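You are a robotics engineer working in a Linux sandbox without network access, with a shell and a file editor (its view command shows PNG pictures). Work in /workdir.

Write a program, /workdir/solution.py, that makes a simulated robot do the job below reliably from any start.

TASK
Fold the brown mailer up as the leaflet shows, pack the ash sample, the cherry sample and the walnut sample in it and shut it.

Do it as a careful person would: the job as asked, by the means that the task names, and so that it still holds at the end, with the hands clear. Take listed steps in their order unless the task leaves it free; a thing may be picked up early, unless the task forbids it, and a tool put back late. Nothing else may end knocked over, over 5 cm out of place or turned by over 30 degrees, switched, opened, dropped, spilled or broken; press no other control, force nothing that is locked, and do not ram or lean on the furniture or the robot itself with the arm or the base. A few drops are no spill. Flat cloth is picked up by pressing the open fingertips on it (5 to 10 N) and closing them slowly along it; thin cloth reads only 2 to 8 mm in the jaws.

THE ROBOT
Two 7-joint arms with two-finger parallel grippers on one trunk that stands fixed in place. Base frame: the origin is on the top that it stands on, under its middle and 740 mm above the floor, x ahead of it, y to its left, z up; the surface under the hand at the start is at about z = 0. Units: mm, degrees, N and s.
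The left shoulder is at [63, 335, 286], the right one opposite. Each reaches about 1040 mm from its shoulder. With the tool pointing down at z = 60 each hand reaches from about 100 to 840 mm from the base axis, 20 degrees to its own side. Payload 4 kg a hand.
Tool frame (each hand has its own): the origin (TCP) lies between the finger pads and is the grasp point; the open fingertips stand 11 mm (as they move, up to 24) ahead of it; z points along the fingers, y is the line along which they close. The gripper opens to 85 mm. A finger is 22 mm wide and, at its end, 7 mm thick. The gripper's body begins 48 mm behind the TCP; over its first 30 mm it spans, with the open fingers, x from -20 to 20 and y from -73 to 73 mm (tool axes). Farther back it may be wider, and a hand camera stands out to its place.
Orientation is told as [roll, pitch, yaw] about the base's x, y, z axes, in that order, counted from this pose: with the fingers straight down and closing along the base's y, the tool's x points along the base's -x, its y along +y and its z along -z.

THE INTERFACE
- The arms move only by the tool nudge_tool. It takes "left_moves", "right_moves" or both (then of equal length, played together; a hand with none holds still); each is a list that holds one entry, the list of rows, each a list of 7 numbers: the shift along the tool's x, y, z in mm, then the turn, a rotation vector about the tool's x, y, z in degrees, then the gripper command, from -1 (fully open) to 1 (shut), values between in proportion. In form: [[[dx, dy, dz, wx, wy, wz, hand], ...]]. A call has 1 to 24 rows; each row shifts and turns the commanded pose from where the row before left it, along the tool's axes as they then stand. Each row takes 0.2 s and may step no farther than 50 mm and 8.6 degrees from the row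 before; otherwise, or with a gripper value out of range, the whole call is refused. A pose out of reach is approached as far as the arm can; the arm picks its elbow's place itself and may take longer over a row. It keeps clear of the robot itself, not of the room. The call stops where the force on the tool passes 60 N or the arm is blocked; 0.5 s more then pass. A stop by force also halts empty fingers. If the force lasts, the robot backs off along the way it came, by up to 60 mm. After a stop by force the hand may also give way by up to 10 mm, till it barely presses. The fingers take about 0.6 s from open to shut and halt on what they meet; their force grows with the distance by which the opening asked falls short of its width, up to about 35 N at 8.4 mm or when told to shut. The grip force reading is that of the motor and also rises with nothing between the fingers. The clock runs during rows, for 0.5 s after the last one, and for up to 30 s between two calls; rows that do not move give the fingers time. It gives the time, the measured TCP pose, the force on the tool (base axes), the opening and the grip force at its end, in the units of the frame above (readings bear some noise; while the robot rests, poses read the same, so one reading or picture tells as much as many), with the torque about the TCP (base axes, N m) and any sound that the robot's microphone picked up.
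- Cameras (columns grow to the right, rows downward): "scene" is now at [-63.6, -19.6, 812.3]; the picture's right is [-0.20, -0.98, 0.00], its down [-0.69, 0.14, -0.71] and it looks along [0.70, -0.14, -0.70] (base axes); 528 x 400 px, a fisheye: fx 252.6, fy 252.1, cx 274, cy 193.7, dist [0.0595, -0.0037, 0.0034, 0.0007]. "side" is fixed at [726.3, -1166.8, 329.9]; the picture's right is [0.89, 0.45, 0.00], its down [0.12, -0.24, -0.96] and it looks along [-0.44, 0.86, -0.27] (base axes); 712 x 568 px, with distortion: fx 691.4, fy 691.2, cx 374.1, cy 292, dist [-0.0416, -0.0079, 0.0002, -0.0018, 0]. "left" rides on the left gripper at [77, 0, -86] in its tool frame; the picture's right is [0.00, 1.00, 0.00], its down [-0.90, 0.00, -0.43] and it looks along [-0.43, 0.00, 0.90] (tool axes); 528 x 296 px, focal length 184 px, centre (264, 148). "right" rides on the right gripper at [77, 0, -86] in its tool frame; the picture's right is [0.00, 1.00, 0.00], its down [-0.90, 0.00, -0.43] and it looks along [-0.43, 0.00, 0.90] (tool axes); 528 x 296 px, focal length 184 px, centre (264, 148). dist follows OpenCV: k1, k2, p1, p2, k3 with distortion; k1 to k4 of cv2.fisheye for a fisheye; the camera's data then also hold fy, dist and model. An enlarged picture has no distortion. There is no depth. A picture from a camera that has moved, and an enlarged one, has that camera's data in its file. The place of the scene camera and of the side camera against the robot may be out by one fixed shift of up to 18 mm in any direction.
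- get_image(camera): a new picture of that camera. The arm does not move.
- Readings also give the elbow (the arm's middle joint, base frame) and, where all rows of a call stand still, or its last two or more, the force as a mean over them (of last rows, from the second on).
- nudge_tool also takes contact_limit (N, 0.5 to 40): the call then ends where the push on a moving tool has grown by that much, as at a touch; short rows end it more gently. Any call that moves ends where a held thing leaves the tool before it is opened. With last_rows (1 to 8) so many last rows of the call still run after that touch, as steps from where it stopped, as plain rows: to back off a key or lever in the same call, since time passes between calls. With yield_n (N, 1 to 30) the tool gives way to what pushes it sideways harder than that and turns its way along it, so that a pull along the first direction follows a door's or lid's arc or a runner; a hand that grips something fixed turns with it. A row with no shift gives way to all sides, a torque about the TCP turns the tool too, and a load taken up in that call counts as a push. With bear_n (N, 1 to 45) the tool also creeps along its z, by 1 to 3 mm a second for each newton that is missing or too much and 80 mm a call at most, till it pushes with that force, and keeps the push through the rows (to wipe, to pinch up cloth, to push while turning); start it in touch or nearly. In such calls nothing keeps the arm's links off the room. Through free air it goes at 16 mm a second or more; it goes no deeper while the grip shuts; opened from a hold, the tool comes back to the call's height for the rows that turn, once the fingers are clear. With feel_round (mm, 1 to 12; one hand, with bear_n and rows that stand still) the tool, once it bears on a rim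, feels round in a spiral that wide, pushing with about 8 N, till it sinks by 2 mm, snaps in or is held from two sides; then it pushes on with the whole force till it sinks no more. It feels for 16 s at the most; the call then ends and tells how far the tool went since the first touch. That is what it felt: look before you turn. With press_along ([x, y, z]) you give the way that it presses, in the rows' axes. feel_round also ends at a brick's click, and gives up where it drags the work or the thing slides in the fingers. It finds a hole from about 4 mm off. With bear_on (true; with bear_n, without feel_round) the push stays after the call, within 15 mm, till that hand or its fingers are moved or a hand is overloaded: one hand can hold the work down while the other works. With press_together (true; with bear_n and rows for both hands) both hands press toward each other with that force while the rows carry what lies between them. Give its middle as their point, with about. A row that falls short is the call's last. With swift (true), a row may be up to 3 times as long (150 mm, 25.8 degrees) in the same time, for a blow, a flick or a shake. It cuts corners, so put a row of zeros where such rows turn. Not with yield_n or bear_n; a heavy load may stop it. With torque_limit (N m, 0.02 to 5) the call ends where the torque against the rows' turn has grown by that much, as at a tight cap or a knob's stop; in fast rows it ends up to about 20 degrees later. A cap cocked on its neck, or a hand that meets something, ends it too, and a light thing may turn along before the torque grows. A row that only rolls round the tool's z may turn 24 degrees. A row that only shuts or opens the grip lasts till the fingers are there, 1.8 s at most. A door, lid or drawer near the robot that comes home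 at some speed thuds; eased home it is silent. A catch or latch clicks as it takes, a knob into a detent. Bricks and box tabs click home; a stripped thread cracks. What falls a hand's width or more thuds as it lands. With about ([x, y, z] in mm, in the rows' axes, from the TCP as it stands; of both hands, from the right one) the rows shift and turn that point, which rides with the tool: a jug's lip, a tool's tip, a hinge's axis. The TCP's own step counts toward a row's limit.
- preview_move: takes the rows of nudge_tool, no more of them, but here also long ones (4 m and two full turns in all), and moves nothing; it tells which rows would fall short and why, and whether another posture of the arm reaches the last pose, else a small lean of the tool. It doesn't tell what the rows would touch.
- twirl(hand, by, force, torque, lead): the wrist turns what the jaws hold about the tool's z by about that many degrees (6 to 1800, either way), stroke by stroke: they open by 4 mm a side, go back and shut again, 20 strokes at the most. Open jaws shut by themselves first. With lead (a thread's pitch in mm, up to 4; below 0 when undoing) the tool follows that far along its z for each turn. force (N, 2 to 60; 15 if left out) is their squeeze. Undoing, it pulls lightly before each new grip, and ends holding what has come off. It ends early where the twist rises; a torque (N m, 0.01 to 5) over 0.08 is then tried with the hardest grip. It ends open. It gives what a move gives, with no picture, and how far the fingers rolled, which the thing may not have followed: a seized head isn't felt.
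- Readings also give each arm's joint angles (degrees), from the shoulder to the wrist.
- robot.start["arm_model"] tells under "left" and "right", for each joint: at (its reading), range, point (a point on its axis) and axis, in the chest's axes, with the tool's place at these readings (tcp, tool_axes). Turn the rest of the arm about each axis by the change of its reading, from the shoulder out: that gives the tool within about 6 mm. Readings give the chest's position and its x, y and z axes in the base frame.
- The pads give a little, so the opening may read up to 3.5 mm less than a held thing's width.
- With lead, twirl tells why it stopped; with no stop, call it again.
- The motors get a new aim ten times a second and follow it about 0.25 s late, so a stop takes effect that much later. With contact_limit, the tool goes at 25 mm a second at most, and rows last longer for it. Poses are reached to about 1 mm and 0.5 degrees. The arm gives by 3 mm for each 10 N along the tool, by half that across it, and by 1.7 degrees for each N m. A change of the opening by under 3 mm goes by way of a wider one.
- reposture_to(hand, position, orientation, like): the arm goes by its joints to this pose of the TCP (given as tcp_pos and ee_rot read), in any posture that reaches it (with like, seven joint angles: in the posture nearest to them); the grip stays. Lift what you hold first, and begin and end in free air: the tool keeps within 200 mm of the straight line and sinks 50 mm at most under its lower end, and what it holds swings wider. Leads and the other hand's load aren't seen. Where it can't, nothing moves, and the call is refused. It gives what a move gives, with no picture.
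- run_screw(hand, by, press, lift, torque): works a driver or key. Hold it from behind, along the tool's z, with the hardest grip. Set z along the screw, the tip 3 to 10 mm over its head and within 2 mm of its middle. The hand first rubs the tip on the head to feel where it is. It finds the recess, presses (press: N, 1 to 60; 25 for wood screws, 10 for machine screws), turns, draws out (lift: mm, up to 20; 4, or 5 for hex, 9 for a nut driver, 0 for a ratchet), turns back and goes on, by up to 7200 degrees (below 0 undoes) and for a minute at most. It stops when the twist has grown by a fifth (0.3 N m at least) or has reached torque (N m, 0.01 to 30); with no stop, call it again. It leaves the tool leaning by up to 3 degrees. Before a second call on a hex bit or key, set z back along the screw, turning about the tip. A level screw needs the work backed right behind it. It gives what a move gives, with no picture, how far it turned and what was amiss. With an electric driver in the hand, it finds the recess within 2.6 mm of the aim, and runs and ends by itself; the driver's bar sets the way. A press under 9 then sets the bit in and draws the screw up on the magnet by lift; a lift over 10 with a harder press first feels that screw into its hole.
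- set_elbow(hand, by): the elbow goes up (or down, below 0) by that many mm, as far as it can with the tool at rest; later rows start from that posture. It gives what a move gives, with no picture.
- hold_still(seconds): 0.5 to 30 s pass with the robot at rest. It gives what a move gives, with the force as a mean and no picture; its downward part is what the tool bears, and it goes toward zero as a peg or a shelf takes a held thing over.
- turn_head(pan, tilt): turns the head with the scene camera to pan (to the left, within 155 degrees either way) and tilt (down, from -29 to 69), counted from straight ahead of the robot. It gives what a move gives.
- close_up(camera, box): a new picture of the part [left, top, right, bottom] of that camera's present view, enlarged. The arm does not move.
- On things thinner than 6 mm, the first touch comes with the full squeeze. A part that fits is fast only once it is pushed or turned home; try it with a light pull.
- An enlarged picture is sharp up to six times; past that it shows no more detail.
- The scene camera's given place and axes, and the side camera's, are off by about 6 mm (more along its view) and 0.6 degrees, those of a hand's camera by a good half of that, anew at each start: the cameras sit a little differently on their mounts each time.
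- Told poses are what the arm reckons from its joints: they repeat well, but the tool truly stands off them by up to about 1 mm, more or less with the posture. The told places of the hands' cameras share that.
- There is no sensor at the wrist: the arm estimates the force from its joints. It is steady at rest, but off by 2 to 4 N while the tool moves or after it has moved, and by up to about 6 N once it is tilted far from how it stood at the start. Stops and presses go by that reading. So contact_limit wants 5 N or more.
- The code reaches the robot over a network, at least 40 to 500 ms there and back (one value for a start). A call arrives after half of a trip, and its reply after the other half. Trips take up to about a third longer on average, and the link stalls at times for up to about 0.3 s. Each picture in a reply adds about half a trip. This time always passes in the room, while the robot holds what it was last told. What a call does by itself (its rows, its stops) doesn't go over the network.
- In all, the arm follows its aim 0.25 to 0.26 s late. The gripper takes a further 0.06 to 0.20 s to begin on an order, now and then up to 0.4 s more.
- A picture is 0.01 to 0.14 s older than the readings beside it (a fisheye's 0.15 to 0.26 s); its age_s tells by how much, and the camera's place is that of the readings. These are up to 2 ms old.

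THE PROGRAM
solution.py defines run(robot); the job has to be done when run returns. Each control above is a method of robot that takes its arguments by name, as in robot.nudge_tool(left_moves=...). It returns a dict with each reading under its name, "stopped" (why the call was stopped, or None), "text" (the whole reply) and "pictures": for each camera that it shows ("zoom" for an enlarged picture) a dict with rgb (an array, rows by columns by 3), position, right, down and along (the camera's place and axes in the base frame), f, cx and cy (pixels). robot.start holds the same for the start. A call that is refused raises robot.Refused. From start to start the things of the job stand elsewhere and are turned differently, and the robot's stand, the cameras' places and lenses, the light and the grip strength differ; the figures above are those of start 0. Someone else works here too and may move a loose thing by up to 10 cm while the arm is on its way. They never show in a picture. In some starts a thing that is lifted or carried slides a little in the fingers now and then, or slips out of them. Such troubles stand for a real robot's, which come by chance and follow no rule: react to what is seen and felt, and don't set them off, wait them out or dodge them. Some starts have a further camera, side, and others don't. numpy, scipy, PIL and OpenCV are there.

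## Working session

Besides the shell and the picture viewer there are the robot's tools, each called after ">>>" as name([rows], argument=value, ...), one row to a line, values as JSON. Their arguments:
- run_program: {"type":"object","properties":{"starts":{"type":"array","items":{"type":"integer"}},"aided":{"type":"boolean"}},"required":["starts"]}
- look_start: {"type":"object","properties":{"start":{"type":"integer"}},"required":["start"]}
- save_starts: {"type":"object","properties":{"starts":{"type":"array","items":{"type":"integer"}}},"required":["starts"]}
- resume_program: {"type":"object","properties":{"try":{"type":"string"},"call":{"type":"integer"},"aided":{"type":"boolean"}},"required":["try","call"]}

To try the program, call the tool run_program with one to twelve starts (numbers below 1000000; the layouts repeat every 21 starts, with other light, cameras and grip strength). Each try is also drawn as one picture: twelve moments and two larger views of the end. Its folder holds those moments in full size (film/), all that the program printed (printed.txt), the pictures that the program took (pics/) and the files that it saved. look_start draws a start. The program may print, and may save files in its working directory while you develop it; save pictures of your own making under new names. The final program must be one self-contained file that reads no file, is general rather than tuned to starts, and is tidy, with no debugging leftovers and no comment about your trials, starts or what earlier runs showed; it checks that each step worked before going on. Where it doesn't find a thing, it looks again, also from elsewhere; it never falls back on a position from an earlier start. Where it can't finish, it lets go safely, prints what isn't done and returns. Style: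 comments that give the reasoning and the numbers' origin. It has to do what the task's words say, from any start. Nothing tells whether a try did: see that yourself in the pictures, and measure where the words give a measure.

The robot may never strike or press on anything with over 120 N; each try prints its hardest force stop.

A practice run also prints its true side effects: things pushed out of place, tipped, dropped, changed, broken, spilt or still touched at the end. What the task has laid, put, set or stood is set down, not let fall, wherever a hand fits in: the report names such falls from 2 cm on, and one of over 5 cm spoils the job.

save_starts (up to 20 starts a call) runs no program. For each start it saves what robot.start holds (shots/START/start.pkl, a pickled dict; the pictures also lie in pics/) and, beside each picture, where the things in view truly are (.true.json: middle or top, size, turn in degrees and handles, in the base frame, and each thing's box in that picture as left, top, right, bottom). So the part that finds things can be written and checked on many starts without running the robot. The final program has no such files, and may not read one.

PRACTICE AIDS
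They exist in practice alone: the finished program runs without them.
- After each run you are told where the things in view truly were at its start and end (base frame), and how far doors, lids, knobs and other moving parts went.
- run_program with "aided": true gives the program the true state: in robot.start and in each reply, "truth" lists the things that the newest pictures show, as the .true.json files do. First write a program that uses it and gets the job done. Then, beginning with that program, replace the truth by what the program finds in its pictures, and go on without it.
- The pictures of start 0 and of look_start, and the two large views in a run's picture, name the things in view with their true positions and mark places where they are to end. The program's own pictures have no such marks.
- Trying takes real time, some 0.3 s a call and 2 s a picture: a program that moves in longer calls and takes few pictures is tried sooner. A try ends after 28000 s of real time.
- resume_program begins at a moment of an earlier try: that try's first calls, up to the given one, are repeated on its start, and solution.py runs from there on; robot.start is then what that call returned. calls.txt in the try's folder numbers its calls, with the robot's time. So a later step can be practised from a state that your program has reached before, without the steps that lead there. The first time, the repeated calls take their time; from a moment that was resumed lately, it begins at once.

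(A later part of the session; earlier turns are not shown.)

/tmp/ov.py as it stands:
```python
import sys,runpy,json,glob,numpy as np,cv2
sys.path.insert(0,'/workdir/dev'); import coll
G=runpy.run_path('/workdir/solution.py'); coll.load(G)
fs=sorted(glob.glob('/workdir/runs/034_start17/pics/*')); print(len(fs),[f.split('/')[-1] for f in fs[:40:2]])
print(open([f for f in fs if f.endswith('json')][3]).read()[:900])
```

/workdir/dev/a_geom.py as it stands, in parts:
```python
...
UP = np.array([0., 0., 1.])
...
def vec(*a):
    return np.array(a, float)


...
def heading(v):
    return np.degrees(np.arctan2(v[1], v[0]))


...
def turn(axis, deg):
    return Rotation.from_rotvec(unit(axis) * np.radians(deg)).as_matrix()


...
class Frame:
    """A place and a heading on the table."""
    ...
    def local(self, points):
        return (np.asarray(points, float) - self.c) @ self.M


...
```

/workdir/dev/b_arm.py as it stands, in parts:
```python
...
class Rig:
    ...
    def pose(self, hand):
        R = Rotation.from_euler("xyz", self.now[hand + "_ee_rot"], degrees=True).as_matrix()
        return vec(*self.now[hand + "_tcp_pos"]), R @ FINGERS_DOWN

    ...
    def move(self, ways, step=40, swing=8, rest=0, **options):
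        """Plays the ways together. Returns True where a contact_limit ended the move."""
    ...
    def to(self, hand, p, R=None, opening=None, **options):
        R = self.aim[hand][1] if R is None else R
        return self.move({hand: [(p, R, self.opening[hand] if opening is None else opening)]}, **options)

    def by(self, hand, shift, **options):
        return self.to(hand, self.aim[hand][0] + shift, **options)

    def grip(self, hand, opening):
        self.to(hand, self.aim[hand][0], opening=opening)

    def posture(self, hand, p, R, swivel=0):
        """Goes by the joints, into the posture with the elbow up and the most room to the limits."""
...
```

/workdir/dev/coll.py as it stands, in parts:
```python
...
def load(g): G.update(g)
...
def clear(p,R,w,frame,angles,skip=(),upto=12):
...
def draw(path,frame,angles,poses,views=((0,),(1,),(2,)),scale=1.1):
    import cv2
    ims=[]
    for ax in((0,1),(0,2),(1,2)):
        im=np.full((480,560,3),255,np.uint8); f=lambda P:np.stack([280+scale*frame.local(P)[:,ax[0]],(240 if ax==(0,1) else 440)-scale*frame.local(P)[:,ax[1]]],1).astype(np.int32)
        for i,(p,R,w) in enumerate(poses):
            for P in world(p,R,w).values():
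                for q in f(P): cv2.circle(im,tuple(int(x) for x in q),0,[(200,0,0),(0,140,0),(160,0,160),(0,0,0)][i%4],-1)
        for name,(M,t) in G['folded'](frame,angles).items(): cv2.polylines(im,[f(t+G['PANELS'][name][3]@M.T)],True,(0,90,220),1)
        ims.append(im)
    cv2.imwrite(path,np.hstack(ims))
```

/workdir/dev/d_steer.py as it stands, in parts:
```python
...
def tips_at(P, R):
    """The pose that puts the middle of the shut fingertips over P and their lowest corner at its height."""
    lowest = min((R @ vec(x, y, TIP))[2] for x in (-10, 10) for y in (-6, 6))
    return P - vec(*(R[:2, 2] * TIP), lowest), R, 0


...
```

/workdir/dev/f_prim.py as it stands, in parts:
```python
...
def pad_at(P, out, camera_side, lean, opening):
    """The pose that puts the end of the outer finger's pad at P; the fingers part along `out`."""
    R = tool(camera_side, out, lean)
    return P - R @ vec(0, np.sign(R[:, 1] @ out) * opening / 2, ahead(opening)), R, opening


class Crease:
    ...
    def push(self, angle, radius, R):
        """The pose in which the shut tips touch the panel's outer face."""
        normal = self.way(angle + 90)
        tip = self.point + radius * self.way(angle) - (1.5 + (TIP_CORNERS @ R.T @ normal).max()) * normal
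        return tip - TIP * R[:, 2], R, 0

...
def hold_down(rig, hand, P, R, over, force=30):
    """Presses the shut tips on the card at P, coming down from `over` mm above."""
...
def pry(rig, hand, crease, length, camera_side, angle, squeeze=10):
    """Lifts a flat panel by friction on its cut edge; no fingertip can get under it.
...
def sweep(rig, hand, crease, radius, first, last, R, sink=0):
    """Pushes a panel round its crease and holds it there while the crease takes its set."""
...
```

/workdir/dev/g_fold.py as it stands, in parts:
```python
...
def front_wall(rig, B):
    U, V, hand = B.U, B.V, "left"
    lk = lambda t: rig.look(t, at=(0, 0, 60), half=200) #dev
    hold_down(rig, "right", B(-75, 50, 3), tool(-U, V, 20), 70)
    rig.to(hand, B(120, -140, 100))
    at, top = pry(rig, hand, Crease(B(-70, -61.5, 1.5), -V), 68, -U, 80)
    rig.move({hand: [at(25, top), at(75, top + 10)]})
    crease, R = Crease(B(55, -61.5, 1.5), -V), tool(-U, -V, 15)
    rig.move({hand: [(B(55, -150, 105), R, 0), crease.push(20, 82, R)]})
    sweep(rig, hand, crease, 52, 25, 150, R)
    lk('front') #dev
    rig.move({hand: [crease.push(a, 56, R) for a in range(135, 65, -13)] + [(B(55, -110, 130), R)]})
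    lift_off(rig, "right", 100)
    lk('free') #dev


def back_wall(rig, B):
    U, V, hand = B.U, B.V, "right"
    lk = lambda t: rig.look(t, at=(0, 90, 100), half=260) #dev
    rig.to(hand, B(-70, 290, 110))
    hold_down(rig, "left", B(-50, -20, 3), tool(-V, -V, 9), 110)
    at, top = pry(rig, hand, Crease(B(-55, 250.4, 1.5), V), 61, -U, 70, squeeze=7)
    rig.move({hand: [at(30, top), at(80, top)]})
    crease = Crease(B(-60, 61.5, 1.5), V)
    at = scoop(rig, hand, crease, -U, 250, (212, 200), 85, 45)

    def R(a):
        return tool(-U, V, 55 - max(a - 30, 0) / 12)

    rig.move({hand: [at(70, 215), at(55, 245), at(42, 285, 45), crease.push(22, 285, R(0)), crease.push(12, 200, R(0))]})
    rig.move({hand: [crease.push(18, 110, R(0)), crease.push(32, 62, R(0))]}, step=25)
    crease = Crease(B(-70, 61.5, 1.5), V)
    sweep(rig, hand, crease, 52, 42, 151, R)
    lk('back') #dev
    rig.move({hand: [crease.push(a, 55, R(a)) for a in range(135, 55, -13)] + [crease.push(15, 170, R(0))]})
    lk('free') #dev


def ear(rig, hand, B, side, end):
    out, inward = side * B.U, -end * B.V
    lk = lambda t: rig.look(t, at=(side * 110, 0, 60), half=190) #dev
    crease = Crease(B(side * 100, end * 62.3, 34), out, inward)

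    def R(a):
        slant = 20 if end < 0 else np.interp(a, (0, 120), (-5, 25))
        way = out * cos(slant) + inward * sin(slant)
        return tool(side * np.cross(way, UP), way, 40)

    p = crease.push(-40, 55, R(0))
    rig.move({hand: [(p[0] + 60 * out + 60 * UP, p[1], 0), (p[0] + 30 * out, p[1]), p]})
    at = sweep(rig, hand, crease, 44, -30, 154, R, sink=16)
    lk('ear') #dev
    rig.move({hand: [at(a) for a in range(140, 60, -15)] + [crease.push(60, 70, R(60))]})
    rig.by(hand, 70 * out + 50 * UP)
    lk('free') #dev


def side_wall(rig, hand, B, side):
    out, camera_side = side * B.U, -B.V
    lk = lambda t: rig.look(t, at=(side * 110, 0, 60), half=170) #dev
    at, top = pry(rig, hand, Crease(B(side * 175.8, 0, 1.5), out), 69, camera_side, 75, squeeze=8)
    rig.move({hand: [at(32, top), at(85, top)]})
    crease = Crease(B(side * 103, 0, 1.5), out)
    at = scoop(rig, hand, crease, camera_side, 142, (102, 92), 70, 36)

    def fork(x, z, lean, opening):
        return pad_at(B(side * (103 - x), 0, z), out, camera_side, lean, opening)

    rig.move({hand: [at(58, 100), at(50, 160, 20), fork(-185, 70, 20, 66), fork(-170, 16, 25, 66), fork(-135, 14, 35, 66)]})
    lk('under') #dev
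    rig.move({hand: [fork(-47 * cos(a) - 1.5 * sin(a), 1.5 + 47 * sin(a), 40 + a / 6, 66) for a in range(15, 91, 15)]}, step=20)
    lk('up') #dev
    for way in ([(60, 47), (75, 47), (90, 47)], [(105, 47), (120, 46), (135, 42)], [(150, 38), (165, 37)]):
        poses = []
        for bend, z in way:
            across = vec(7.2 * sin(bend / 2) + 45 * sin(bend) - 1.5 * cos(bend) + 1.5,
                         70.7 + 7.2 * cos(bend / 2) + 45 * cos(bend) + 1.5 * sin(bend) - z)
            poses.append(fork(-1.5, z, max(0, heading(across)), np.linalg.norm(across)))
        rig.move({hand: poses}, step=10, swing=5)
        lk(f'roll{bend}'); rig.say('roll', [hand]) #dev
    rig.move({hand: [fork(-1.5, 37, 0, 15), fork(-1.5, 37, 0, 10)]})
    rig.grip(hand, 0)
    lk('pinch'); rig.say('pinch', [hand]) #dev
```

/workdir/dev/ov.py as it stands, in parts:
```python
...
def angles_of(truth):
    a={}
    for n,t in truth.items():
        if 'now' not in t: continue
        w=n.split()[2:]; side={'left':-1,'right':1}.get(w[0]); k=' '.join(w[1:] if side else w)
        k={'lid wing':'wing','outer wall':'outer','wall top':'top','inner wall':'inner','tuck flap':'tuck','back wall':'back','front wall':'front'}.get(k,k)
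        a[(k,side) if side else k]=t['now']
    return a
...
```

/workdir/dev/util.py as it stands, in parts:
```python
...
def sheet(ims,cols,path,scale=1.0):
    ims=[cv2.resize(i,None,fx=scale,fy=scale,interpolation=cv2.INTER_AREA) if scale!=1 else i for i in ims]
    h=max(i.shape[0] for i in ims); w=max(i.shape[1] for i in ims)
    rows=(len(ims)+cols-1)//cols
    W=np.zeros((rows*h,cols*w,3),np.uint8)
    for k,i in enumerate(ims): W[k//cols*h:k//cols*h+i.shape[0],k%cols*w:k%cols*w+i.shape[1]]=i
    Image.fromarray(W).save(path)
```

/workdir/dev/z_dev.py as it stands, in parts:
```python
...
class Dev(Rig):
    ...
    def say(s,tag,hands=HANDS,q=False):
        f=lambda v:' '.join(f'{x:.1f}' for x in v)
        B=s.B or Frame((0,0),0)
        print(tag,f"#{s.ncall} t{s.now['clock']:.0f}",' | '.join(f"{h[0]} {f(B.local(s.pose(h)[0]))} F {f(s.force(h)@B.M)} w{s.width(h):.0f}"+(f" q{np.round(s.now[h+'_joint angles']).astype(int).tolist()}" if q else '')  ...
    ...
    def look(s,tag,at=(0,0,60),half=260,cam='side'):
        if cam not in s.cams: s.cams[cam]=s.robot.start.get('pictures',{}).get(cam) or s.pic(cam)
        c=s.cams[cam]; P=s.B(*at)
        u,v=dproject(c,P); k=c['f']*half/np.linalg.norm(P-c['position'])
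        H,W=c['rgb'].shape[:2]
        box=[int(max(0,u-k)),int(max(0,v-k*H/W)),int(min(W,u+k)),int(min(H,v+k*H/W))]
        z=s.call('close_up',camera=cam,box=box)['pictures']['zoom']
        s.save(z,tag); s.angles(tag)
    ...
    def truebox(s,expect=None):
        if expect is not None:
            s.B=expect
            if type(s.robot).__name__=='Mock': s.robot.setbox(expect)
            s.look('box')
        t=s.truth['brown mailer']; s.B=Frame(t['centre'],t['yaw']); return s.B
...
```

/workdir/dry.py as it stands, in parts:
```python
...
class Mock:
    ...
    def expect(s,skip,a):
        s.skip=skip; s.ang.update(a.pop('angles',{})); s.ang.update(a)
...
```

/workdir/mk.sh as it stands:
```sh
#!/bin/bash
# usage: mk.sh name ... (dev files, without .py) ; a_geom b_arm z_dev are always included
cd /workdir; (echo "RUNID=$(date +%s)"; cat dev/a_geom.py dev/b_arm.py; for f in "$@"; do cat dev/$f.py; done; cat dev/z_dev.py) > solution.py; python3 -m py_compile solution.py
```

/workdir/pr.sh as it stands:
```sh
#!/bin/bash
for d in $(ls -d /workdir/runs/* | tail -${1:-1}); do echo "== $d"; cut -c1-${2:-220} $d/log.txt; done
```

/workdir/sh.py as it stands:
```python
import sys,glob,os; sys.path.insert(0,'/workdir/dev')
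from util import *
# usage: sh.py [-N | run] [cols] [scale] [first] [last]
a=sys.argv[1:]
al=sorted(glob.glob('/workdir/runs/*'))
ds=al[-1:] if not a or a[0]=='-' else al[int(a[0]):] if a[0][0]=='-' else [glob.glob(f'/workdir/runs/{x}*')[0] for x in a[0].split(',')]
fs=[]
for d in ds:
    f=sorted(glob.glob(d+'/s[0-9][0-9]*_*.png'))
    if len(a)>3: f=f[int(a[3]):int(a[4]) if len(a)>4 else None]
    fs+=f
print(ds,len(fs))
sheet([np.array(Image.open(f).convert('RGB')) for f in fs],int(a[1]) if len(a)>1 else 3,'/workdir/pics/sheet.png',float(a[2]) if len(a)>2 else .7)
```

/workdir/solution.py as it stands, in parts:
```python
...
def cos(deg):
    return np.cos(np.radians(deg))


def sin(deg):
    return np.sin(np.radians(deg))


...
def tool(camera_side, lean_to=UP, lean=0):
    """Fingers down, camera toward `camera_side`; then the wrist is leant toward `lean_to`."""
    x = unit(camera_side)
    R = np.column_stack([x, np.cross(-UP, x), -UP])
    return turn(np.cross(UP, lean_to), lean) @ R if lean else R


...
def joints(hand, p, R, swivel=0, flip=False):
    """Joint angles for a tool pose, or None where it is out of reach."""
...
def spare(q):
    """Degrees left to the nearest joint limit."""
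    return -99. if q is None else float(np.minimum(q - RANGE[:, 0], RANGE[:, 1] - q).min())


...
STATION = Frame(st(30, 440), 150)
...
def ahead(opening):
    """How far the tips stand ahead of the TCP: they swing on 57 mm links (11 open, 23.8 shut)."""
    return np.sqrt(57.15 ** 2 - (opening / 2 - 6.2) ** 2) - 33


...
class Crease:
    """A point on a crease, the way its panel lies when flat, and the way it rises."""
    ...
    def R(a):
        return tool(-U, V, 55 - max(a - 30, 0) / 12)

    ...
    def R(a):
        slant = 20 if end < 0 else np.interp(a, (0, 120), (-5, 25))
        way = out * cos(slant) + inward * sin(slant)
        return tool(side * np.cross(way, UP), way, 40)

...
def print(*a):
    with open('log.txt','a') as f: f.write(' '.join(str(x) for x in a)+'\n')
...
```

```bash
cd /workdir && cat > dev/pre.py <<'E'
import sys,runpy,itertools,time,numpy as np
sys.path.insert(0,'/workdir/dev'); import coll
G=runpy.run_path('/workdir/solution.py'); coll.load(G); globals().update({k:v for k,v in G.items() if k[0]!='_' and k!='print'})
def margin(hand,p,R): return max(spare(joints(hand,p,R,0,f)) for f in(0,1))
E
cat > /tmp/ears.py <<'E'
exec(open('/workdir/dev/pre.py').read())
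B=STATION; side=-1; end=1; out,inward=side*B.U,-end*B.V; hand='right'
for a,z,r in((-55,34,50),(-30,34,48),(0,32,46),(30,30,46),(55,30,46)):
    c=Crease(B(side*100,end*62.3,z),out,inward); res=[]
    for lean,slant,camout,w in itertools.product((25,35,45),(-20,0,20),(1,-1),(40,60,80)):
        way=out*cos(slant)+inward*sin(slant); R=tool(camout*way,way,lean)
        y=R[:,1]*np.sign(R[:,1]@inward); p=c.point+r*c.way(a)+y*(w/2-2)-ahead(w)*R[:,2]; worst=25; who=''
        for back,lid in((82,-47),(90,-30)):
            o=coll.clear(p,R,w,B,{'back':back,'lid':lid,'front':90,'tuck':26,('back ear',side):max(a,-31),('front ear',side):-22},(),25)
            for k,v in o.items():
                if k[0] in('tip','finger') and (k[1]==('back ear',side) or k[1] in('base',('outer',side))): continue
                if v<worst: worst,who=v,k
        if margin(hand,p,R)>3: res.append((round(worst),lean,slant,camout,w,who[0][0]+str(who[1])[2:7] if who else ''))
    res.sort(reverse=True); print(a,res[:8])
E
timeout 500 python3 /tmp/ears.py
```

```text
-55 [(11, 45, 20, 1, 80, "bwing'"), (11, 45, 0, 1, 80, "lwing'"), (11, 45, 0, 1, 60, "lwing'"), (11, 45, 0, 1, 40, "lwing'"), (9, 45, 20, 1, 60, 'tck'), (9, 45, -20, 1, 80, "lwing'"), (9, 45, -20, 1, 60, "lwing'"), (9, 45, -20, 1, 40, "lwing'")]
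-30 [(21, 45, 20, 1, 80, 'lback '), (21, 45, 20, 1, 60, 'lback '), (21, 45, 20, 1, 40, 'lback '), (21, 45, 0, 1, 80, 'lback '), (21, 45, 0, 1, 60, 'lback '), (21, 45, 0, 1, 40, 'lback '), (21, 45, 0, -1, 80, 'lback '), (18, 35, 20, 1, 40, "lwing'")]
0 [(18, 45, 20, 1, 80, 'lback '), (18, 45, 20, 1, 60, 'lback '), (18, 45, 20, 1, 40, 'lback '), (17, 45, 0, 1, 80, 'lback '), (17, 45, 0, 1, 60, 'lback '), (17, 45, 0, 1, 40, 'lback '), (17, 45, 0, -1, 80, 'lback '), (17, 45, 0, -1, 60, 'lback ')]
30 [(15, 45, 20, 1, 60, 'lback '), (15, 45, 20, 1, 40, 'lback '), (15, 45, 0, 1, 80, 'lback '), (15, 45, 0, 1, 60, 'lback '), (15, 45, 0, 1, 40, 'lback '), (15, 45, 0, -1, 80, 'lback '), (15, 45, 0, -1, 60, 'lback '), (15, 45, 0, -1, 40, 'lback ')]
55 [(15, 45, 20, 1, 40, 'lback '), (15, 45, 0, 1, 60, 'lback '), (15, 45, 0, 1, 40, 'lback '), (15, 45, 0, -1, 60, 'lback '), (15, 45, 0, -1, 40, 'lback '), (13, 45, -20, 1, 80, 'lback '), (13, 45, -20, 1, 60, 'lback '), (13, 45, -20, 1, 40, 'lback ')]
```

```bash
cd /workdir && python3 - <<'E'
s=open('/workdir/dev/g_fold.py').read()
i,j=s.index('def ear('),s.index('def side_wall(')
s=s[:i]+'''def ear(rig, hand, B, side, end):
    out, inward = side * B.U, -end * B.V
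    lk = lambda t: rig.look(t, at=(side * 110, 0, 60), half=190) #dev
    name = ("back ear" if end > 0 else "front ear", side); rig.expect([name]) #dev
    crease = Crease(B(side * 100, end * 62.3, 32), out, inward)

    def R(a):
        slant = np.interp(a, (50, 150), (5, 38))
        way = out * cos(slant) + inward * sin(slant)
        return tool(way, way, np.interp(a, (100, 150), (44, 36)))

    def fork(a, r):
        across = R(0)[:, 1] * np.sign(R(0)[:, 1] @ inward)
        return crease.point + r * crease.way(a) + 23 * across - ahead(50) * R(0)[:, 2], R(0), 50

    def outside(pose, far, up=0):
        return (pose[0] + far * out + up * UP, *pose[1:])

    rig.move({hand: [outside(fork(-47, 56), 75, 30), outside(fork(-47, 56), 40), fork(-47, 56)]})
    lk('fork') #dev
    rig.move({hand: [fork(a, 46) for a in range(-30, 61, 15)]}, rest=5)
    rig.move({hand: [fork(35, 48), outside(fork(20, 48), 50), outside(crease.push(0, 46, R(0)), 45), crease.push(0, 46, R(0))]})
    lk('behind') #dev
    at = sweep(rig, hand, crease, 44, 10, 154, R, sink=14)
    lk('ear') #dev
    rig.move({hand: [at(a) for a in range(140, 70, -13)] + [outside(at(75), 60, 20)]})
    rig.expect(angles={name: 90}) #dev
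    lk('free') #dev


'''+s[j:]
s=s.replace("""    hold_down(rig, "right", B(-75, 50, 3)""","""    rig.expect(['front']) #dev
    hold_down(rig, "right", B(-75, 50, 3)""")
s=s.replace("""    rig.to(hand, B(-70, 290, 110))
""","""    rig.expect(['back','lid','tuck',('wing',1),('wing',-1)],angles={'front':90,('front ear',1):-22,('front ear',-1):-22}) #dev
    rig.to(hand, B(-70, 290, 110))
""")
s=s.replace("""[crease.push(15, 170, R(0))]})
""","""[crease.push(15, 170, R(0))]})
    rig.expect(angles={'back':84,'lid':-39,'tuck':26,('back ear',1):-31,('back ear',-1):-31}) #dev
""")
s=s.replace("""    at, top = pry(rig, hand, Crease(B(side * 175.8""","""    rig.expect([(n,side) for n in('outer','top','inner')]) #dev
    at, top = pry(rig, hand, Crease(B(side * 175.8""")
s=s.replace("""    lk('pinch');""","""    rig.expect(angles={(n,side):90 for n in('outer','top','inner')}) #dev
    lk('pinch');""")
open('/workdir/dev/g_fold.py','w').write(s)
E
cat > dev/e19.py <<'E'
def main(b):
    if type(b.robot).__name__=='Mock':
        B=b.truebox(STATION); b.posture('left',tips_at(B(65,-5,3),tool(-B.V,-B.V,8))[0],tool(-B.V,-B.V,8)); b.grip('left',0); b.posture('right',B(-260,200,80),tool(-B.U,B.V,55))
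        b.expect(angles={'front':90,('front ear',1):-22,('front ear',-1):-22,'back':84,'lid':-39,'tuck':26,('back ear',1):-31,('back ear',-1):-31})
    B=b.truebox(STATION)
    ear(b,'right',B,-1,1); ear(b,'right',B,-1,-1); b.say('SIDE')
    side_wall(b,'right',b.truebox(),-1)
    b.grip('right',30); b.by('right',80*UP); b.look('free')
E
./mk.sh c_blank h_model d_steer f_prim g_fold e19 && C=5-99 timeout 500 python3 dry.py 17 1
```

```text
#11 ear/sweep r link front 6
#14 ear r link front 6; r link (front ear, -1) 7
#21 ear/sweep r link (back ear, -1) 0; r finger (back ear, -1) 4
#24 ear r link (back ear, -1) 0; r finger (back ear, -1) 4
#37 side_wall r tip (back ear, -1) 1; r tip (front ear, -1) 3; r finger (back ear, -1) 6
#39 side_wall r tip (front ear, -1) 3; r tip (back ear, -1) 3
#41 side_wall r tip (front ear, -1) 3; r tip (back ear, -1) 3; r finger (front ear, -1) 3; r finger (back ear, -1) 3
#43 side_wall r tip (front ear, -1) 3; r finger (front ear, -1) 3; r tip (back ear, -1) 3; r finger (back ear, -1) 3
#45 side_wall r tip (front ear, -1) 3; r finger (front ear, -1) 3; r tip (back ear, -1) 3; r finger (back ear, -1) 3
#46 side_wall r tip (front ear, -1) 0; r finger (front ear, -1) 0; r tip (back ear, -1) 0; r finger (back ear, -1) 0
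ok
calls 50 clock 75
```

```bash
cd /workdir && python3 - <<'E'
s=open('/workdir/dev/g_fold.py').read()
s=s.replace("""        slant = np.interp(a, (50, 150), (5, 38))
        way = out * cos(slant) + inward * sin(slant)
        return tool(way, way, np.interp(a, (100, 150), (44, 36)))
""","""        slant = np.interp(a, (50, 150), (5, 38 if end > 0 else 22))
        way = out * cos(slant) + inward * sin(slant)
        return tool(way if end > 0 else side * np.cross(way, UP), way, np.interp(a, (100, 150), (44, 36)))
""")
i,j=s.index("    rig.move({hand: [outside(fork(-47, 56), 75"),s.index("    lk('ear') #dev")
s=s[:i]+"""    if end > 0:
        rig.move({hand: [outside(fork(-47, 56), 75, 30), outside(fork(-47, 56), 40), fork(-47, 56)]})
        lk('fork') #dev
        rig.move({hand: [fork(a, 46) for a in range(-30, 61, 15)]}, rest=5)
        rig.move({hand: [fork(35, 48), outside(fork(20, 48), 50)]})
    first = 0 if end > 0 else -42
    rig.move({hand: [outside(crease.push(first, 48, R(0)), 50), crease.push(first, 48, R(0))]})
    lk('behind') #dev
    at = sweep(rig, hand, crease, 44, first + 10, 154, R, sink=14)
"""+s[j:]
s=s.replace("[outside(at(75), 60, 20)]","[outside(at(75), 85, 20)]")
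open('/workdir/dev/g_fold.py','w').write(s)
E
./mk.sh c_blank h_model d_steer f_prim g_fold e19 && C=5-36 timeout 500 python3 dry.py 17 1
```

```text
#12 ear/sweep r link front 6
#15 ear r link front 6; r link (front ear, -1) 7
#17 ear r cam leaflet -8
#19 ear/sweep r cam leaflet 8; r link (back ear, -1) 3
#22 ear r link (back ear, -1) 3
#35 side_wall r tip (back ear, -1) 1; r tip (front ear, -1) 3; r finger (back ear, -1) 6
ok
calls 48 clock 72
```

```bash
cd /workdir && sed -i 's/(5, 38 if end > 0 else 22))/(5, 38 if end > 0 else 17))/; s/else side \* np.cross(way, UP), way, np.interp(a, (100, 150), (44, 36)))/else side * np.cross(UP, way), way, np.interp(a, (100, 150), (44, 36)))/' dev/g_fold.py && ./mk.sh c_blank h_model d_steer f_prim g_fold e19 && C=15-36 timeout 500 python3 dry.py 17 1
```

```text
#15 ear r link front 6; r link (front ear, -1) 7
#19 ear/sweep r cam (wing, -1) 0; r link (back ear, -1) 5
#22 ear r link (back ear, -1) 5; r cam (wing, -1) 0
DRY call 24 right margin 1 [ 534. -394.   64.] [ -23.   53.    0.   79.  -25.   71. -174.] wrist dist 570
DRY call 24 right jump [ -23.   53.    0.   79.  -25.   71. -174.] [-23.  51.   0.  82. -25.  68. 179.]
#35 side_wall r tip (back ear, -1) 1; r tip (front ear, -1) 3; r finger (back ear, -1) 6
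ok
calls 48 clock 76
```

```bash
cd /workdir && python3 - <<'E'
s=open('/workdir/dev/g_fold.py').read()
s=s.replace("""        return tool(way if end > 0 else side * np.cross(UP, way), way, np.interp(a, (100, 150), (44, 36)))
""","""        roll = 0 if end > 0 else np.interp(a, (0, 100), (0, 90))
        return tool(turn(UP, -side * roll) @ way, way, np.interp(a, (100, 150), (44, 36)))
""")
s=s.replace("first = 0 if end > 0 else -42","first = 0 if end > 0 else -40")
open('/workdir/dev/g_fold.py','w').write(s)
E
./mk.sh c_blank h_model d_steer f_prim g_fold e19 && C=15-36 timeout 500 python3 dry.py 17 1
```

```text
#15 ear r link front 6; r link (front ear, -1) 7
#19 ear/sweep r link (back ear, -1) 5
#23 ear r link (back ear, -1) 5
#36 side_wall r tip (back ear, -1) 1; r tip (front ear, -1) 3; r finger (back ear, -1) 6
ok
calls 49 clock 73
```

>>> resume_program(try="034_start17", call=66, aided=true)

```text
start 17: the program ran to its end; ended at 233 s after 43 calls; force stops 0; side effects: sample box is still touched; picture: runs/035_start17/film.png
truly, at the start (base frame, mm): brown mailer middle [282.0, -366.0, 2.0], turned -170.0 degrees; ash sample middle [453.0, -730.0, 8.0], turned 83.0 degrees; brown mailer inside top [282.0, -370.0, 3.0], turned -170.0 degrees; cherry sample middle [518.0, -658.0, 8.0], turned 145.0 degrees; walnut sample middle [663.0, -526.0, 8.0], turned -173.0 degrees; leaflet middle [531.0, -78.0, 133.0], turned -41.0 degrees; brown mailer left lid wing middle [432.0, -532.0, 2.0], turned to 0.0 degrees (shut 90.0, open 0.0); brown mailer left front ear middle [390.0, -249.0, 2.0], turned to -0.0 degrees (shut 90.0, open 0.0); brown mailer lid middle [316.0, -553.0, 2.0], turned to 0.0 degrees (shut 90.0, open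 0.0); brown mailer left back ear middle [424.0, -436.0, 2.0], turned to 0.0 degrees (shut 90.0, open 0.0); brown mailer tuck flap middle [333.0, -642.0, 2.0], turned to -0.0 degrees (shut 90.0, open 0.0); brown mailer back wall middle [299.0, -460.0, 2.0], turned to -0.0 degrees (shut 90.0, open 0.0); brown mailer front wall middle [264.0, -272.0, 2.0], turned to 0.0 degrees (shut 90.0, open 0.0); brown mailer left outer wall middle [417.0, -341.0, 2.0], turned to 0.0 degrees (shut 90.0, open 0.0); brown mailer right lid wing middle [200.0, -575.0, 2.0], turned to 0.0 degrees (shut 90.0, open 0.0); brown mailer left wall top middle [455.0, -334.0, 2.0], turned to 0.0 degrees (shut 90.0, open 0.0)
truly, at the end (base frame, mm): brown mailer middle [333.0, -305.0, 2.0], turned 148.0 degrees; ash sample middle [453.0, -730.0, 8.0], turned 83.0 degrees; brown mailer inside top [331.0, -308.0, 3.0], turned 148.0 degrees; cherry sample middle [518.0, -658.0, 8.0], turned 145.0 degrees; walnut sample middle [663.0, -526.0, 8.0], turned -173.0 degrees; brown mailer right outer wall middle [216.0, -231.0, 2.0], turned to 0.6 degrees (shut 90.0, open 0.0); brown mailer left inner wall middle [463.0, -387.0, 85.0], turned to 57.8 degrees (shut 90.0, open 0.0); brown mailer front wall middle [366.0, -253.0, 36.0], turned to 90.1 degrees (shut 90.0, open 0.0); brown mailer right front ear middle [265.0, -177.0, 35.0], turned to -23.0 degrees (shut 90.0, open 0.0); brown mailer back wall middle [299.0, -359.0, 36.0], turned to 84.9 degrees (shut 90.0, open 0.0); brown mailer right back ear middle [187.0, -305.0, 33.0], turned to -29.3 degrees (shut 90.0, open 0.0); brown mailer left wall top middle [466.0, -389.0, 50.0], turned to 0.7 degrees (shut 90.0, open 0.0); brown mailer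 left front ear middle [436.0, -330.0, 35.0], turned to 88.8 degrees (shut 90.0, open 0.0); brown mailer left back ear middle [398.0, -389.0, 37.0], turned to 89.2 degrees (shut 90.0, open 0.0); brown mailer right wall top middle [184.0, -211.0, 2.0], turned to 0.6 degrees (shut 90.0, open 0.0); brown mailer left lid wing middle [374.0, -461.0, 113.0], turned to -0.1 degrees (shut 90.0, open 0.0)
truly, parts that move: brown mailer left lid wing turns from 90 (shut) to 0 (open) degrees: 0 at the start, -0.1 to 0.1 on the way, -0.1 at the end; brown mailer left front ear turns from 90 (shut) to 0 (open) degrees: -0 at the start, -44.5 to 169.4 on the way, 88.8 at the end; brown mailer lid turns from 90 (shut) to 0 (open) degrees: 0 at the start, -75.4 to 15.1 on the way, -39 at the end; brown mailer left back ear turns from 90 (shut) to 0 (open) degrees: 0 at the start, -57.1 to 150.1 on the way, 89.2 at the end; brown mailer tuck flap turns from 90 (shut) to 0 (open) degrees: -0 at the start, -0 to 67.2 on the way, 25.9 at the end; brown mailer back wall turns from 90 (shut) to 0 (open) degrees: -0 at the start, -0 to 154.6 on the way, 84.9 at the end; brown mailer front wall turns from 90 (shut) to 0 (open) degrees: 0 at the start, 0 to 151.1 on the way, 90.1 at the end; brown mailer left outer wall turns from 90 (shut) to 0 (open) degrees: 0 at the start, -0.1 to 79.6 on the way, 73.5 at the end
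```

```bash
cd /workdir && ./pr.sh 1 | sed 's/tuc=26?* //; s/Rfroear=-22?* //; s/Rbacear=-3.?* //' | cut -c1-160; python3 sh.py - 5 .4 1
```

```text
== /workdir/runs/035_start17
  > box fro=90 bac=84 lid=-39 Lbacear=-31 | box -3 3 2 yaw 1 tilt 0
  > fork fro=90 bac=84 lid=-39? Lbacear=-31 | box -0 1 2 yaw 0 tilt 0
  > behind fro=90 bac=85 lid=-39? Lbacear=35 Lfroear=-22? | box -0 1 2 yaw 0 tilt 0
short 2.5 #9 t159 r -76.5 22.8 38.5 F -0.7 -1.4 0.3 w0
short 0.2 #10 t160 r -75.5 24.0 37.6 F -0.9 -1.9 0.5 w0
  > ear fro=90 bac=81 lid=-39? Lbacear=150 Lfroear=-22 | box -2 1 2 yaw 0 tilt 0
  > free fro=90 bac=80 lid=-39? Lbacear=89 Lfroear=-22 | box -2 1 2 yaw 0 tilt 0
  > behind fro=90 bac=80 lid=-39? Lbacear=89? Lfroear=-22 | box -2 1 2 yaw 0 tilt 0
short -2.0 #18 t183 r -80.0 -30.0 38.1 F -0.7 1.0 -1.0 w0
  > ear fro=78 bac=80 lid=-39? Lbacear=89 Lfroear=169 | box -1 8 2 yaw -3 tilt 0
  > free fro=78 bac=80 lid=-39? Lbacear=89 Lfroear=102 | box -1 8 2 yaw -3 tilt 0
SIDE #22 t196 l 61.6 -4.4 27.7 F 5.4 -2.1 30.5 w0 | r -223.5 -21.9 62.4 F 0.2 -1.2 -1.5 w0
edge give 7.5 shift 0.0 #24 t201 r -221.6 -2.0 25.1 F -10.3 -1.2 0.1 w52
lifted give 4.8 #25 t206 r -173.1 -2.4 89.3 F -4.7 -0.1 4.7 w51
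  > under fro=78 bac=80 lid=-39? Lbacear=89 Ltop=8 Linn=82 Lfroear=101 | box 0 0 2 yaw 0 tilt 0
  > up fro=79 bac=81 lid=-39? Lbacear=89 Lout=72 Ltop=-14 Linn=74 Lfroear=101 | box 0 0 2 yaw 0 tilt 0
  > roll90 fro=79 bac=81 lid=-39? Lbacear=89 Lout=75 Ltop=-8 Linn=92 Lfroear=101 | box 0 0 2 yaw 0 tilt 0
roll #34 t222 r -93.1 -1.4 80.2 F -6.7 -0.2 -4.7 w73
  > roll135 fro=79 bac=81 lid=-39? Lbacear=89 Lout=80 Ltop=4 Linn=105 Lfroear=102 | box 0 0 2 yaw 0 tilt 0
roll #36 t225 r -84.3 -1.5 66.8 F 0.3 1.1 -0.8 w67
  > roll165 fro=78 bac=81 lid=-39? Lbacear=89 Lout=77 Ltop=4 Linn=105 Lfroear=97 | box -1 -1 2 yaw 0 tilt 0
roll #38 t227 r -87.7 -1.8 66.0 F 11.0 2.3 11.9 w68
  > pinch fro=79 bac=81 lid=-39? Lbacear=89 Lout=74 Ltop=4 Linn=106 Lfroear=88 | box -2 -0 2 yaw 0 tilt 0
pinch #41 t229 r -93.4 -2.3 65.3 F 10.2 1.9 9.3 w68
y: main(Dev(robot))
         ~~~~^^^^^^^^^^^^
  File "solution.py", line 646, in main
    b.grip('right',30); b.by('right',80*UP); b.look('free')
                        ~~~~^^^^^^^^^^^^^^^
  File "solution.py", line 202, in by
    return self.to(hand, self.aim[hand][0] + shift, **options)
           ~~~~~~~^^^^^^^^^^^^^^^^^^^^^^^^^^^^^^^^^^^^^^^^^^^^
  File "solution.py", line 199, in to
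    return self.move({hand: [(p, R, self.opening[hand] if opening is None else opening)]}, **options)
           ~~~~~~~~~^^^^^^^^^^^^^^^^^^^^^^^^^^^^^^^^^^^^^^^^^^^^^^^^^^^^^^^^^^^^^^^^^^^^^^^^^^^^^^^^^
  File "solution.py", line 192, in move
    raise Trouble("the %s hand stopped short: %s" % (" and ".join(ways), reply["stopped"] or "out of reach"))
<run_path>.Trouble: the right hand stopped short: stopped in row 2 (right hand): the held thing left the tool; the commanded pose is now the measured one

['/workdir/runs/035_start17'] 13
```

View /workdir/pics/sheet.png

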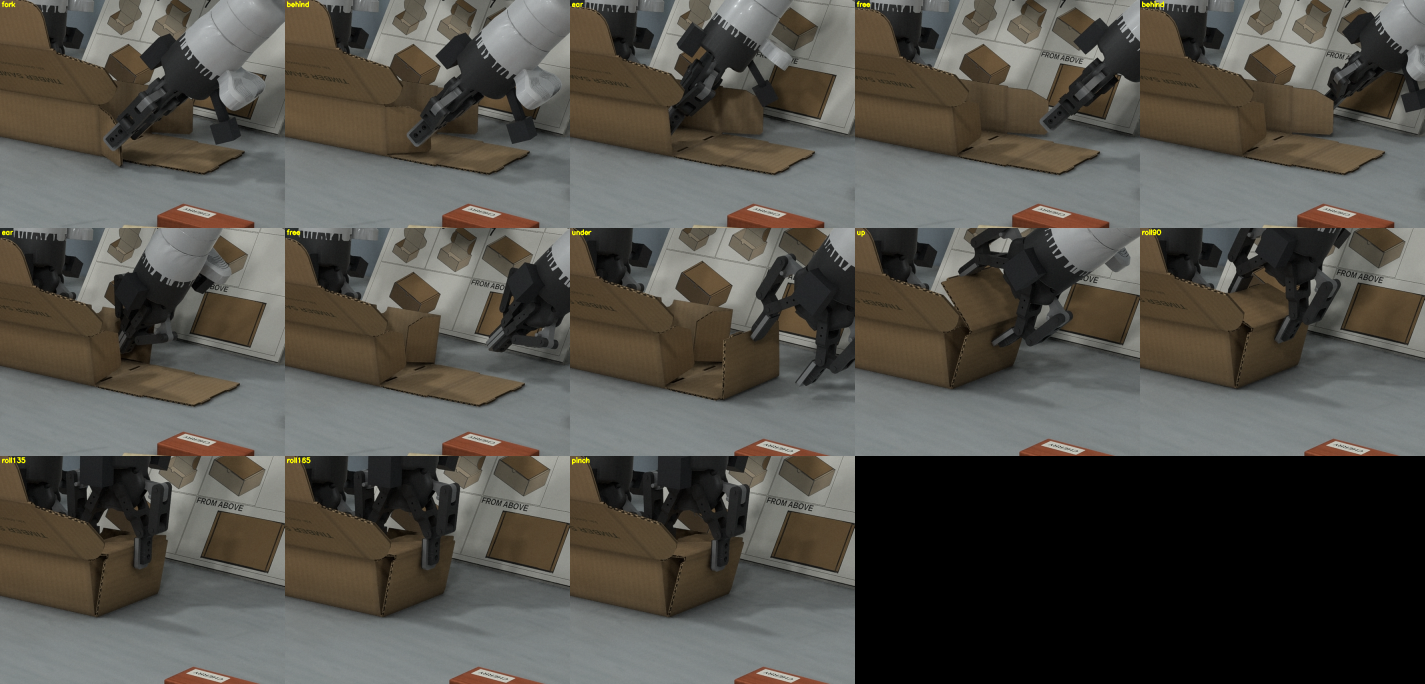

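```bash
cd /workdir
ls runs/035_start17/*.pkl | tr '\n' ' '; python3 dev/ov.py runs/035_start17/s07_ear.pkl runs/035_start17/s10_up.pkl
```

```text
runs/035_start17/s01_box.pkl runs/035_start17/s02_fork.pkl runs/035_start17/s03_behind.pkl runs/035_start17/s04_ear.pkl runs/035_start17/s05_free.pkl runs/035_start17/s06_behind.pkl runs/035_start17/s07_ear.pkl runs/035_start17/s08_free.pkl runs/035_start17/s09_under.pkl runs/035_start17/s10_up.pkl runs/035_start17/s11_roll90.pkl runs/035_start17/s12_roll135.pkl runs/035_start17/s13_roll165.pkl runs/035_start17/s14_pinch.pkl 
```

View /workdir/pics/sheet.png

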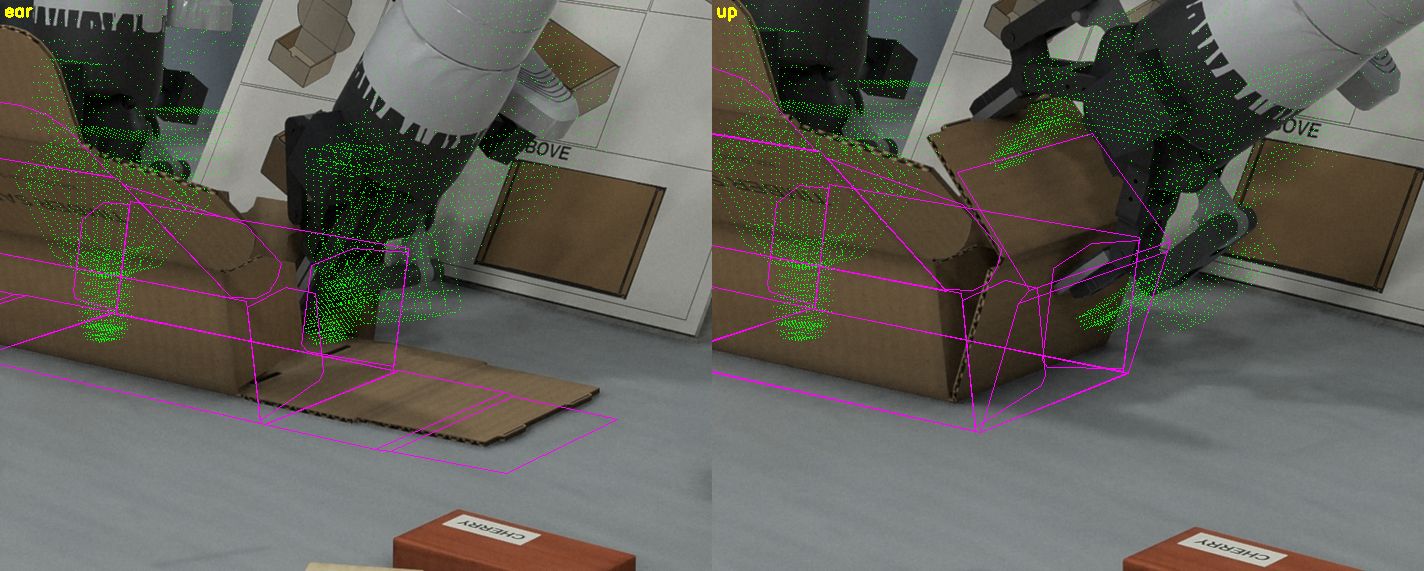

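```bash
cd /workdir && cat > /tmp/a.py <<'E'
exec(open('/workdir/dev/pre.py').read())
import pickle,cv2
from ov import angles_of
ims=[]
for f in sys.argv[1:]:
    d=pickle.load(open(f,'rb')); t=d['truth']['brown mailer']; B=Frame(t['centre'],t['yaw']); p,R,w=d['poses']['right']
    print(f[-14:],B.local(p),w,[B.local(p+R@vec(0,s*w/2,ahead(w))) for s in(1,-1)])
    coll.draw('/tmp/d.png',B,angles_of(d['truth']),[(p,R,w)],scale=2.); ims.append(cv2.imread('/tmp/d.png')[140:,560:560+300])
cv2.imwrite('/workdir/pics/sheet.png',np.hstack(ims))
E
sed -i 's/f=lambda P:np.stack(\[280+scale/f=lambda P:np.stack([(280 if scale<1.5 else 450)+scale/' dev/coll.py; sed -i 's/560:560+300/560:560+380/' /tmp/a.py; python3 /tmp/a.py runs/035_start17/s{09,10,11,12}*.pkl
```

```text
/s09_under.pkl [-222.6   -2.3   51.4] 67.3 [array([-239.9,   -2.3,   17.8]), array([-185.3,   -2.3,   57.2])]
t17/s10_up.pkl [-105.7   -1.7   87.4] 81.0 [array([-119.4,   -1.6,   47.2]), array([-71.5,  -1.8, 112.5])]
s11_roll90.pkl [-93.1  -1.4  80.2] 73.3 [array([-117.4,   -1.3,   48.7]), array([-53.6,  -1.7,  84.9])]
12_roll135.pkl [-84.3  -1.5  66.8] 67.3 [array([-117.5,   -1.2,   48.9]), array([-50.3,  -1.8,  50.5])]
```

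View /workdir/pics/sheet.png

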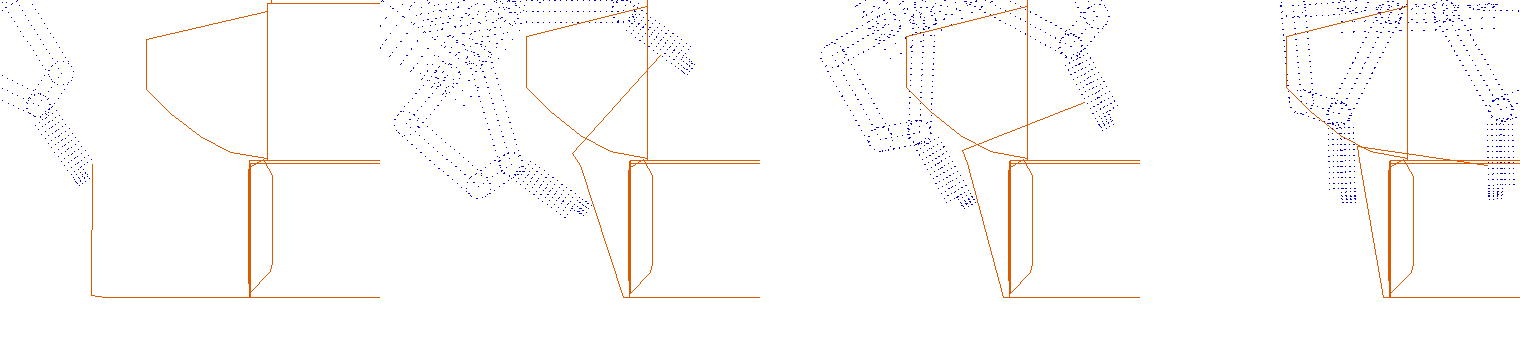

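```bash
cd /workdir && python3 - <<'E'
s=open('/workdir/dev/g_fold.py').read()
i,j=s.index("    if end > 0:\n        rig.move({hand: [outside(fork(-47"),s.index("    lk('ear') #dev")
s=s[:i]+"""    rig.move({hand: [outside(fork(-47, 56), 75, 30), outside(fork(-47, 56), 40), fork(-47, 56)]})
    rig.move({hand: [fork(a, 46) for a in range(-30, 61, 15)]}, rest=5)
    rig.move({hand: [fork(35, 48), outside(fork(20, 48), 50), outside(crease.push(0, 48, R(0)), 45), crease.push(0, 48, R(0))]})
    lk('behind') #dev
    at = sweep(rig, hand, crease, 44, 10, 154, R, sink=14)
"""+s[j:]
s=s.replace("np.interp(a, (0, 100), (0, 90))","np.interp(a, (20, 110), (0, 90))")
i=s.index("def side_wall(")
s=s[:i]+'''def on_side(raised, curled, reach):
    """(inward, up) of the point on the inner wall's outer face that lies `reach` from its crease,
    while the outer wall is `raised` and the two creases of the top are `curled` in all."""
    parts = ((69.2, raised), (7.2, raised + curled / 2), (reach, raised + curled), (1.5, raised + curled - 90))
    return vec(0, 1.5) + sum(length * vec(-cos(a), sin(a)) for length, a in parts)


def side_wall(rig, hand, B, side):
    out, camera_side = side * B.U, -B.V
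    lk = lambda t: rig.look(t, at=(side * 110, 0, 60), half=170) #dev
    rig.expect([(n,side) for n in('outer','top','inner')]) #dev
    at, top = pry(rig, hand, Crease(B(side * 175.8, 0, 1.5), out), 69, camera_side, 72, squeeze=8)
    rig.move({hand: [at(32, top), at(90, top)]})
    lk('pried') #dev

    def outer(point, lean, opening=50):
        return pad_at(B(side * (103 - point[0]), 0, point[1]), out, camera_side, lean, opening)

    def inner(point, lean, opening=50):
        return outer(point - opening * vec(cos(lean), sin(lean)), lean, opening)

    rig.move({hand: [outer((-165, 45), 30), outer((-150, 17), 34)]})
    curl = [outer(on_side(raised, 40 + .73 * raised, 31), 36 - raised / 4) for raised in np.linspace(10, 76, 9)]
    rig.move({hand: [outer((-109, 17), 36)] + curl}, step=20, rest=10)
    lk('scooped') #dev
    rig.move({hand: curl[:2:-1] + [outer((-85, 80), 20), outer((-85, 135), 20), inner((-115, 145), 25), inner((-100, 84), 38)]})
    lk('outside') #dev
    rig.move({hand: [inner(on_side(raised, raised + 10, 31), 42) for raised in range(25, 76, 10)]}, step=15)
    lk('up') #dev
    for way in ([(82, 92, 49), (90, 100, 46)], [(90, 115, 44), (90, 130, 43), (90, 145, 41)]):
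        poses = []
        for raised, curled, height in way:
            low = vec(-1.5 - height * cos(raised), height)
            across = on_side(raised, curled, 31) - low
            poses.append(outer(low, heading(across), np.linalg.norm(across)))
        rig.move({hand: poses}, step=10, swing=5)
        lk(f'roll{curled}'); rig.say('roll', [hand]) #dev
    rig.move({hand: [outer((-1.5, 36), 0, 22), outer((-1.5, 30), 0, 18), outer((-1.5, 30), 0, 10)]}, step=5)
    rig.grip(hand, 0)
    rig.expect(angles={(n,side):90 for n in('outer','top','inner')}) #dev
    lk('pinch'); rig.say('pinch', [hand]) #dev


'''
open('/workdir/dev/g_fold.py','w').write(s)
E
./mk.sh c_blank h_model d_steer f_prim g_fold e19 && C=13-60 timeout 500 python3 dry.py 17 1
```

```text
#13 ear r link front 6; r link (front ear, -1) 7
#19 ear/sweep r link (back ear, -1) 5
#23 ear r link (back ear, -1) 5
#40 side_wall r tip (front ear, -1) 3; r tip (back ear, -1) 3
#42 side_wall r tip (front ear, -1) 3; r tip (back ear, -1) 3; r finger (front ear, -1) 5; r finger (back ear, -1) 5
#44 side_wall r tip (front ear, -1) 3; r finger (front ear, -1) 3; r tip (back ear, -1) 3; r finger (back ear, -1) 3
#45 side_wall r tip (front ear, -1) 0; r finger (front ear, -1) 0; r tip (back ear, -1) 0; r finger (back ear, -1) 0
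ok
calls 49 clock 77
```

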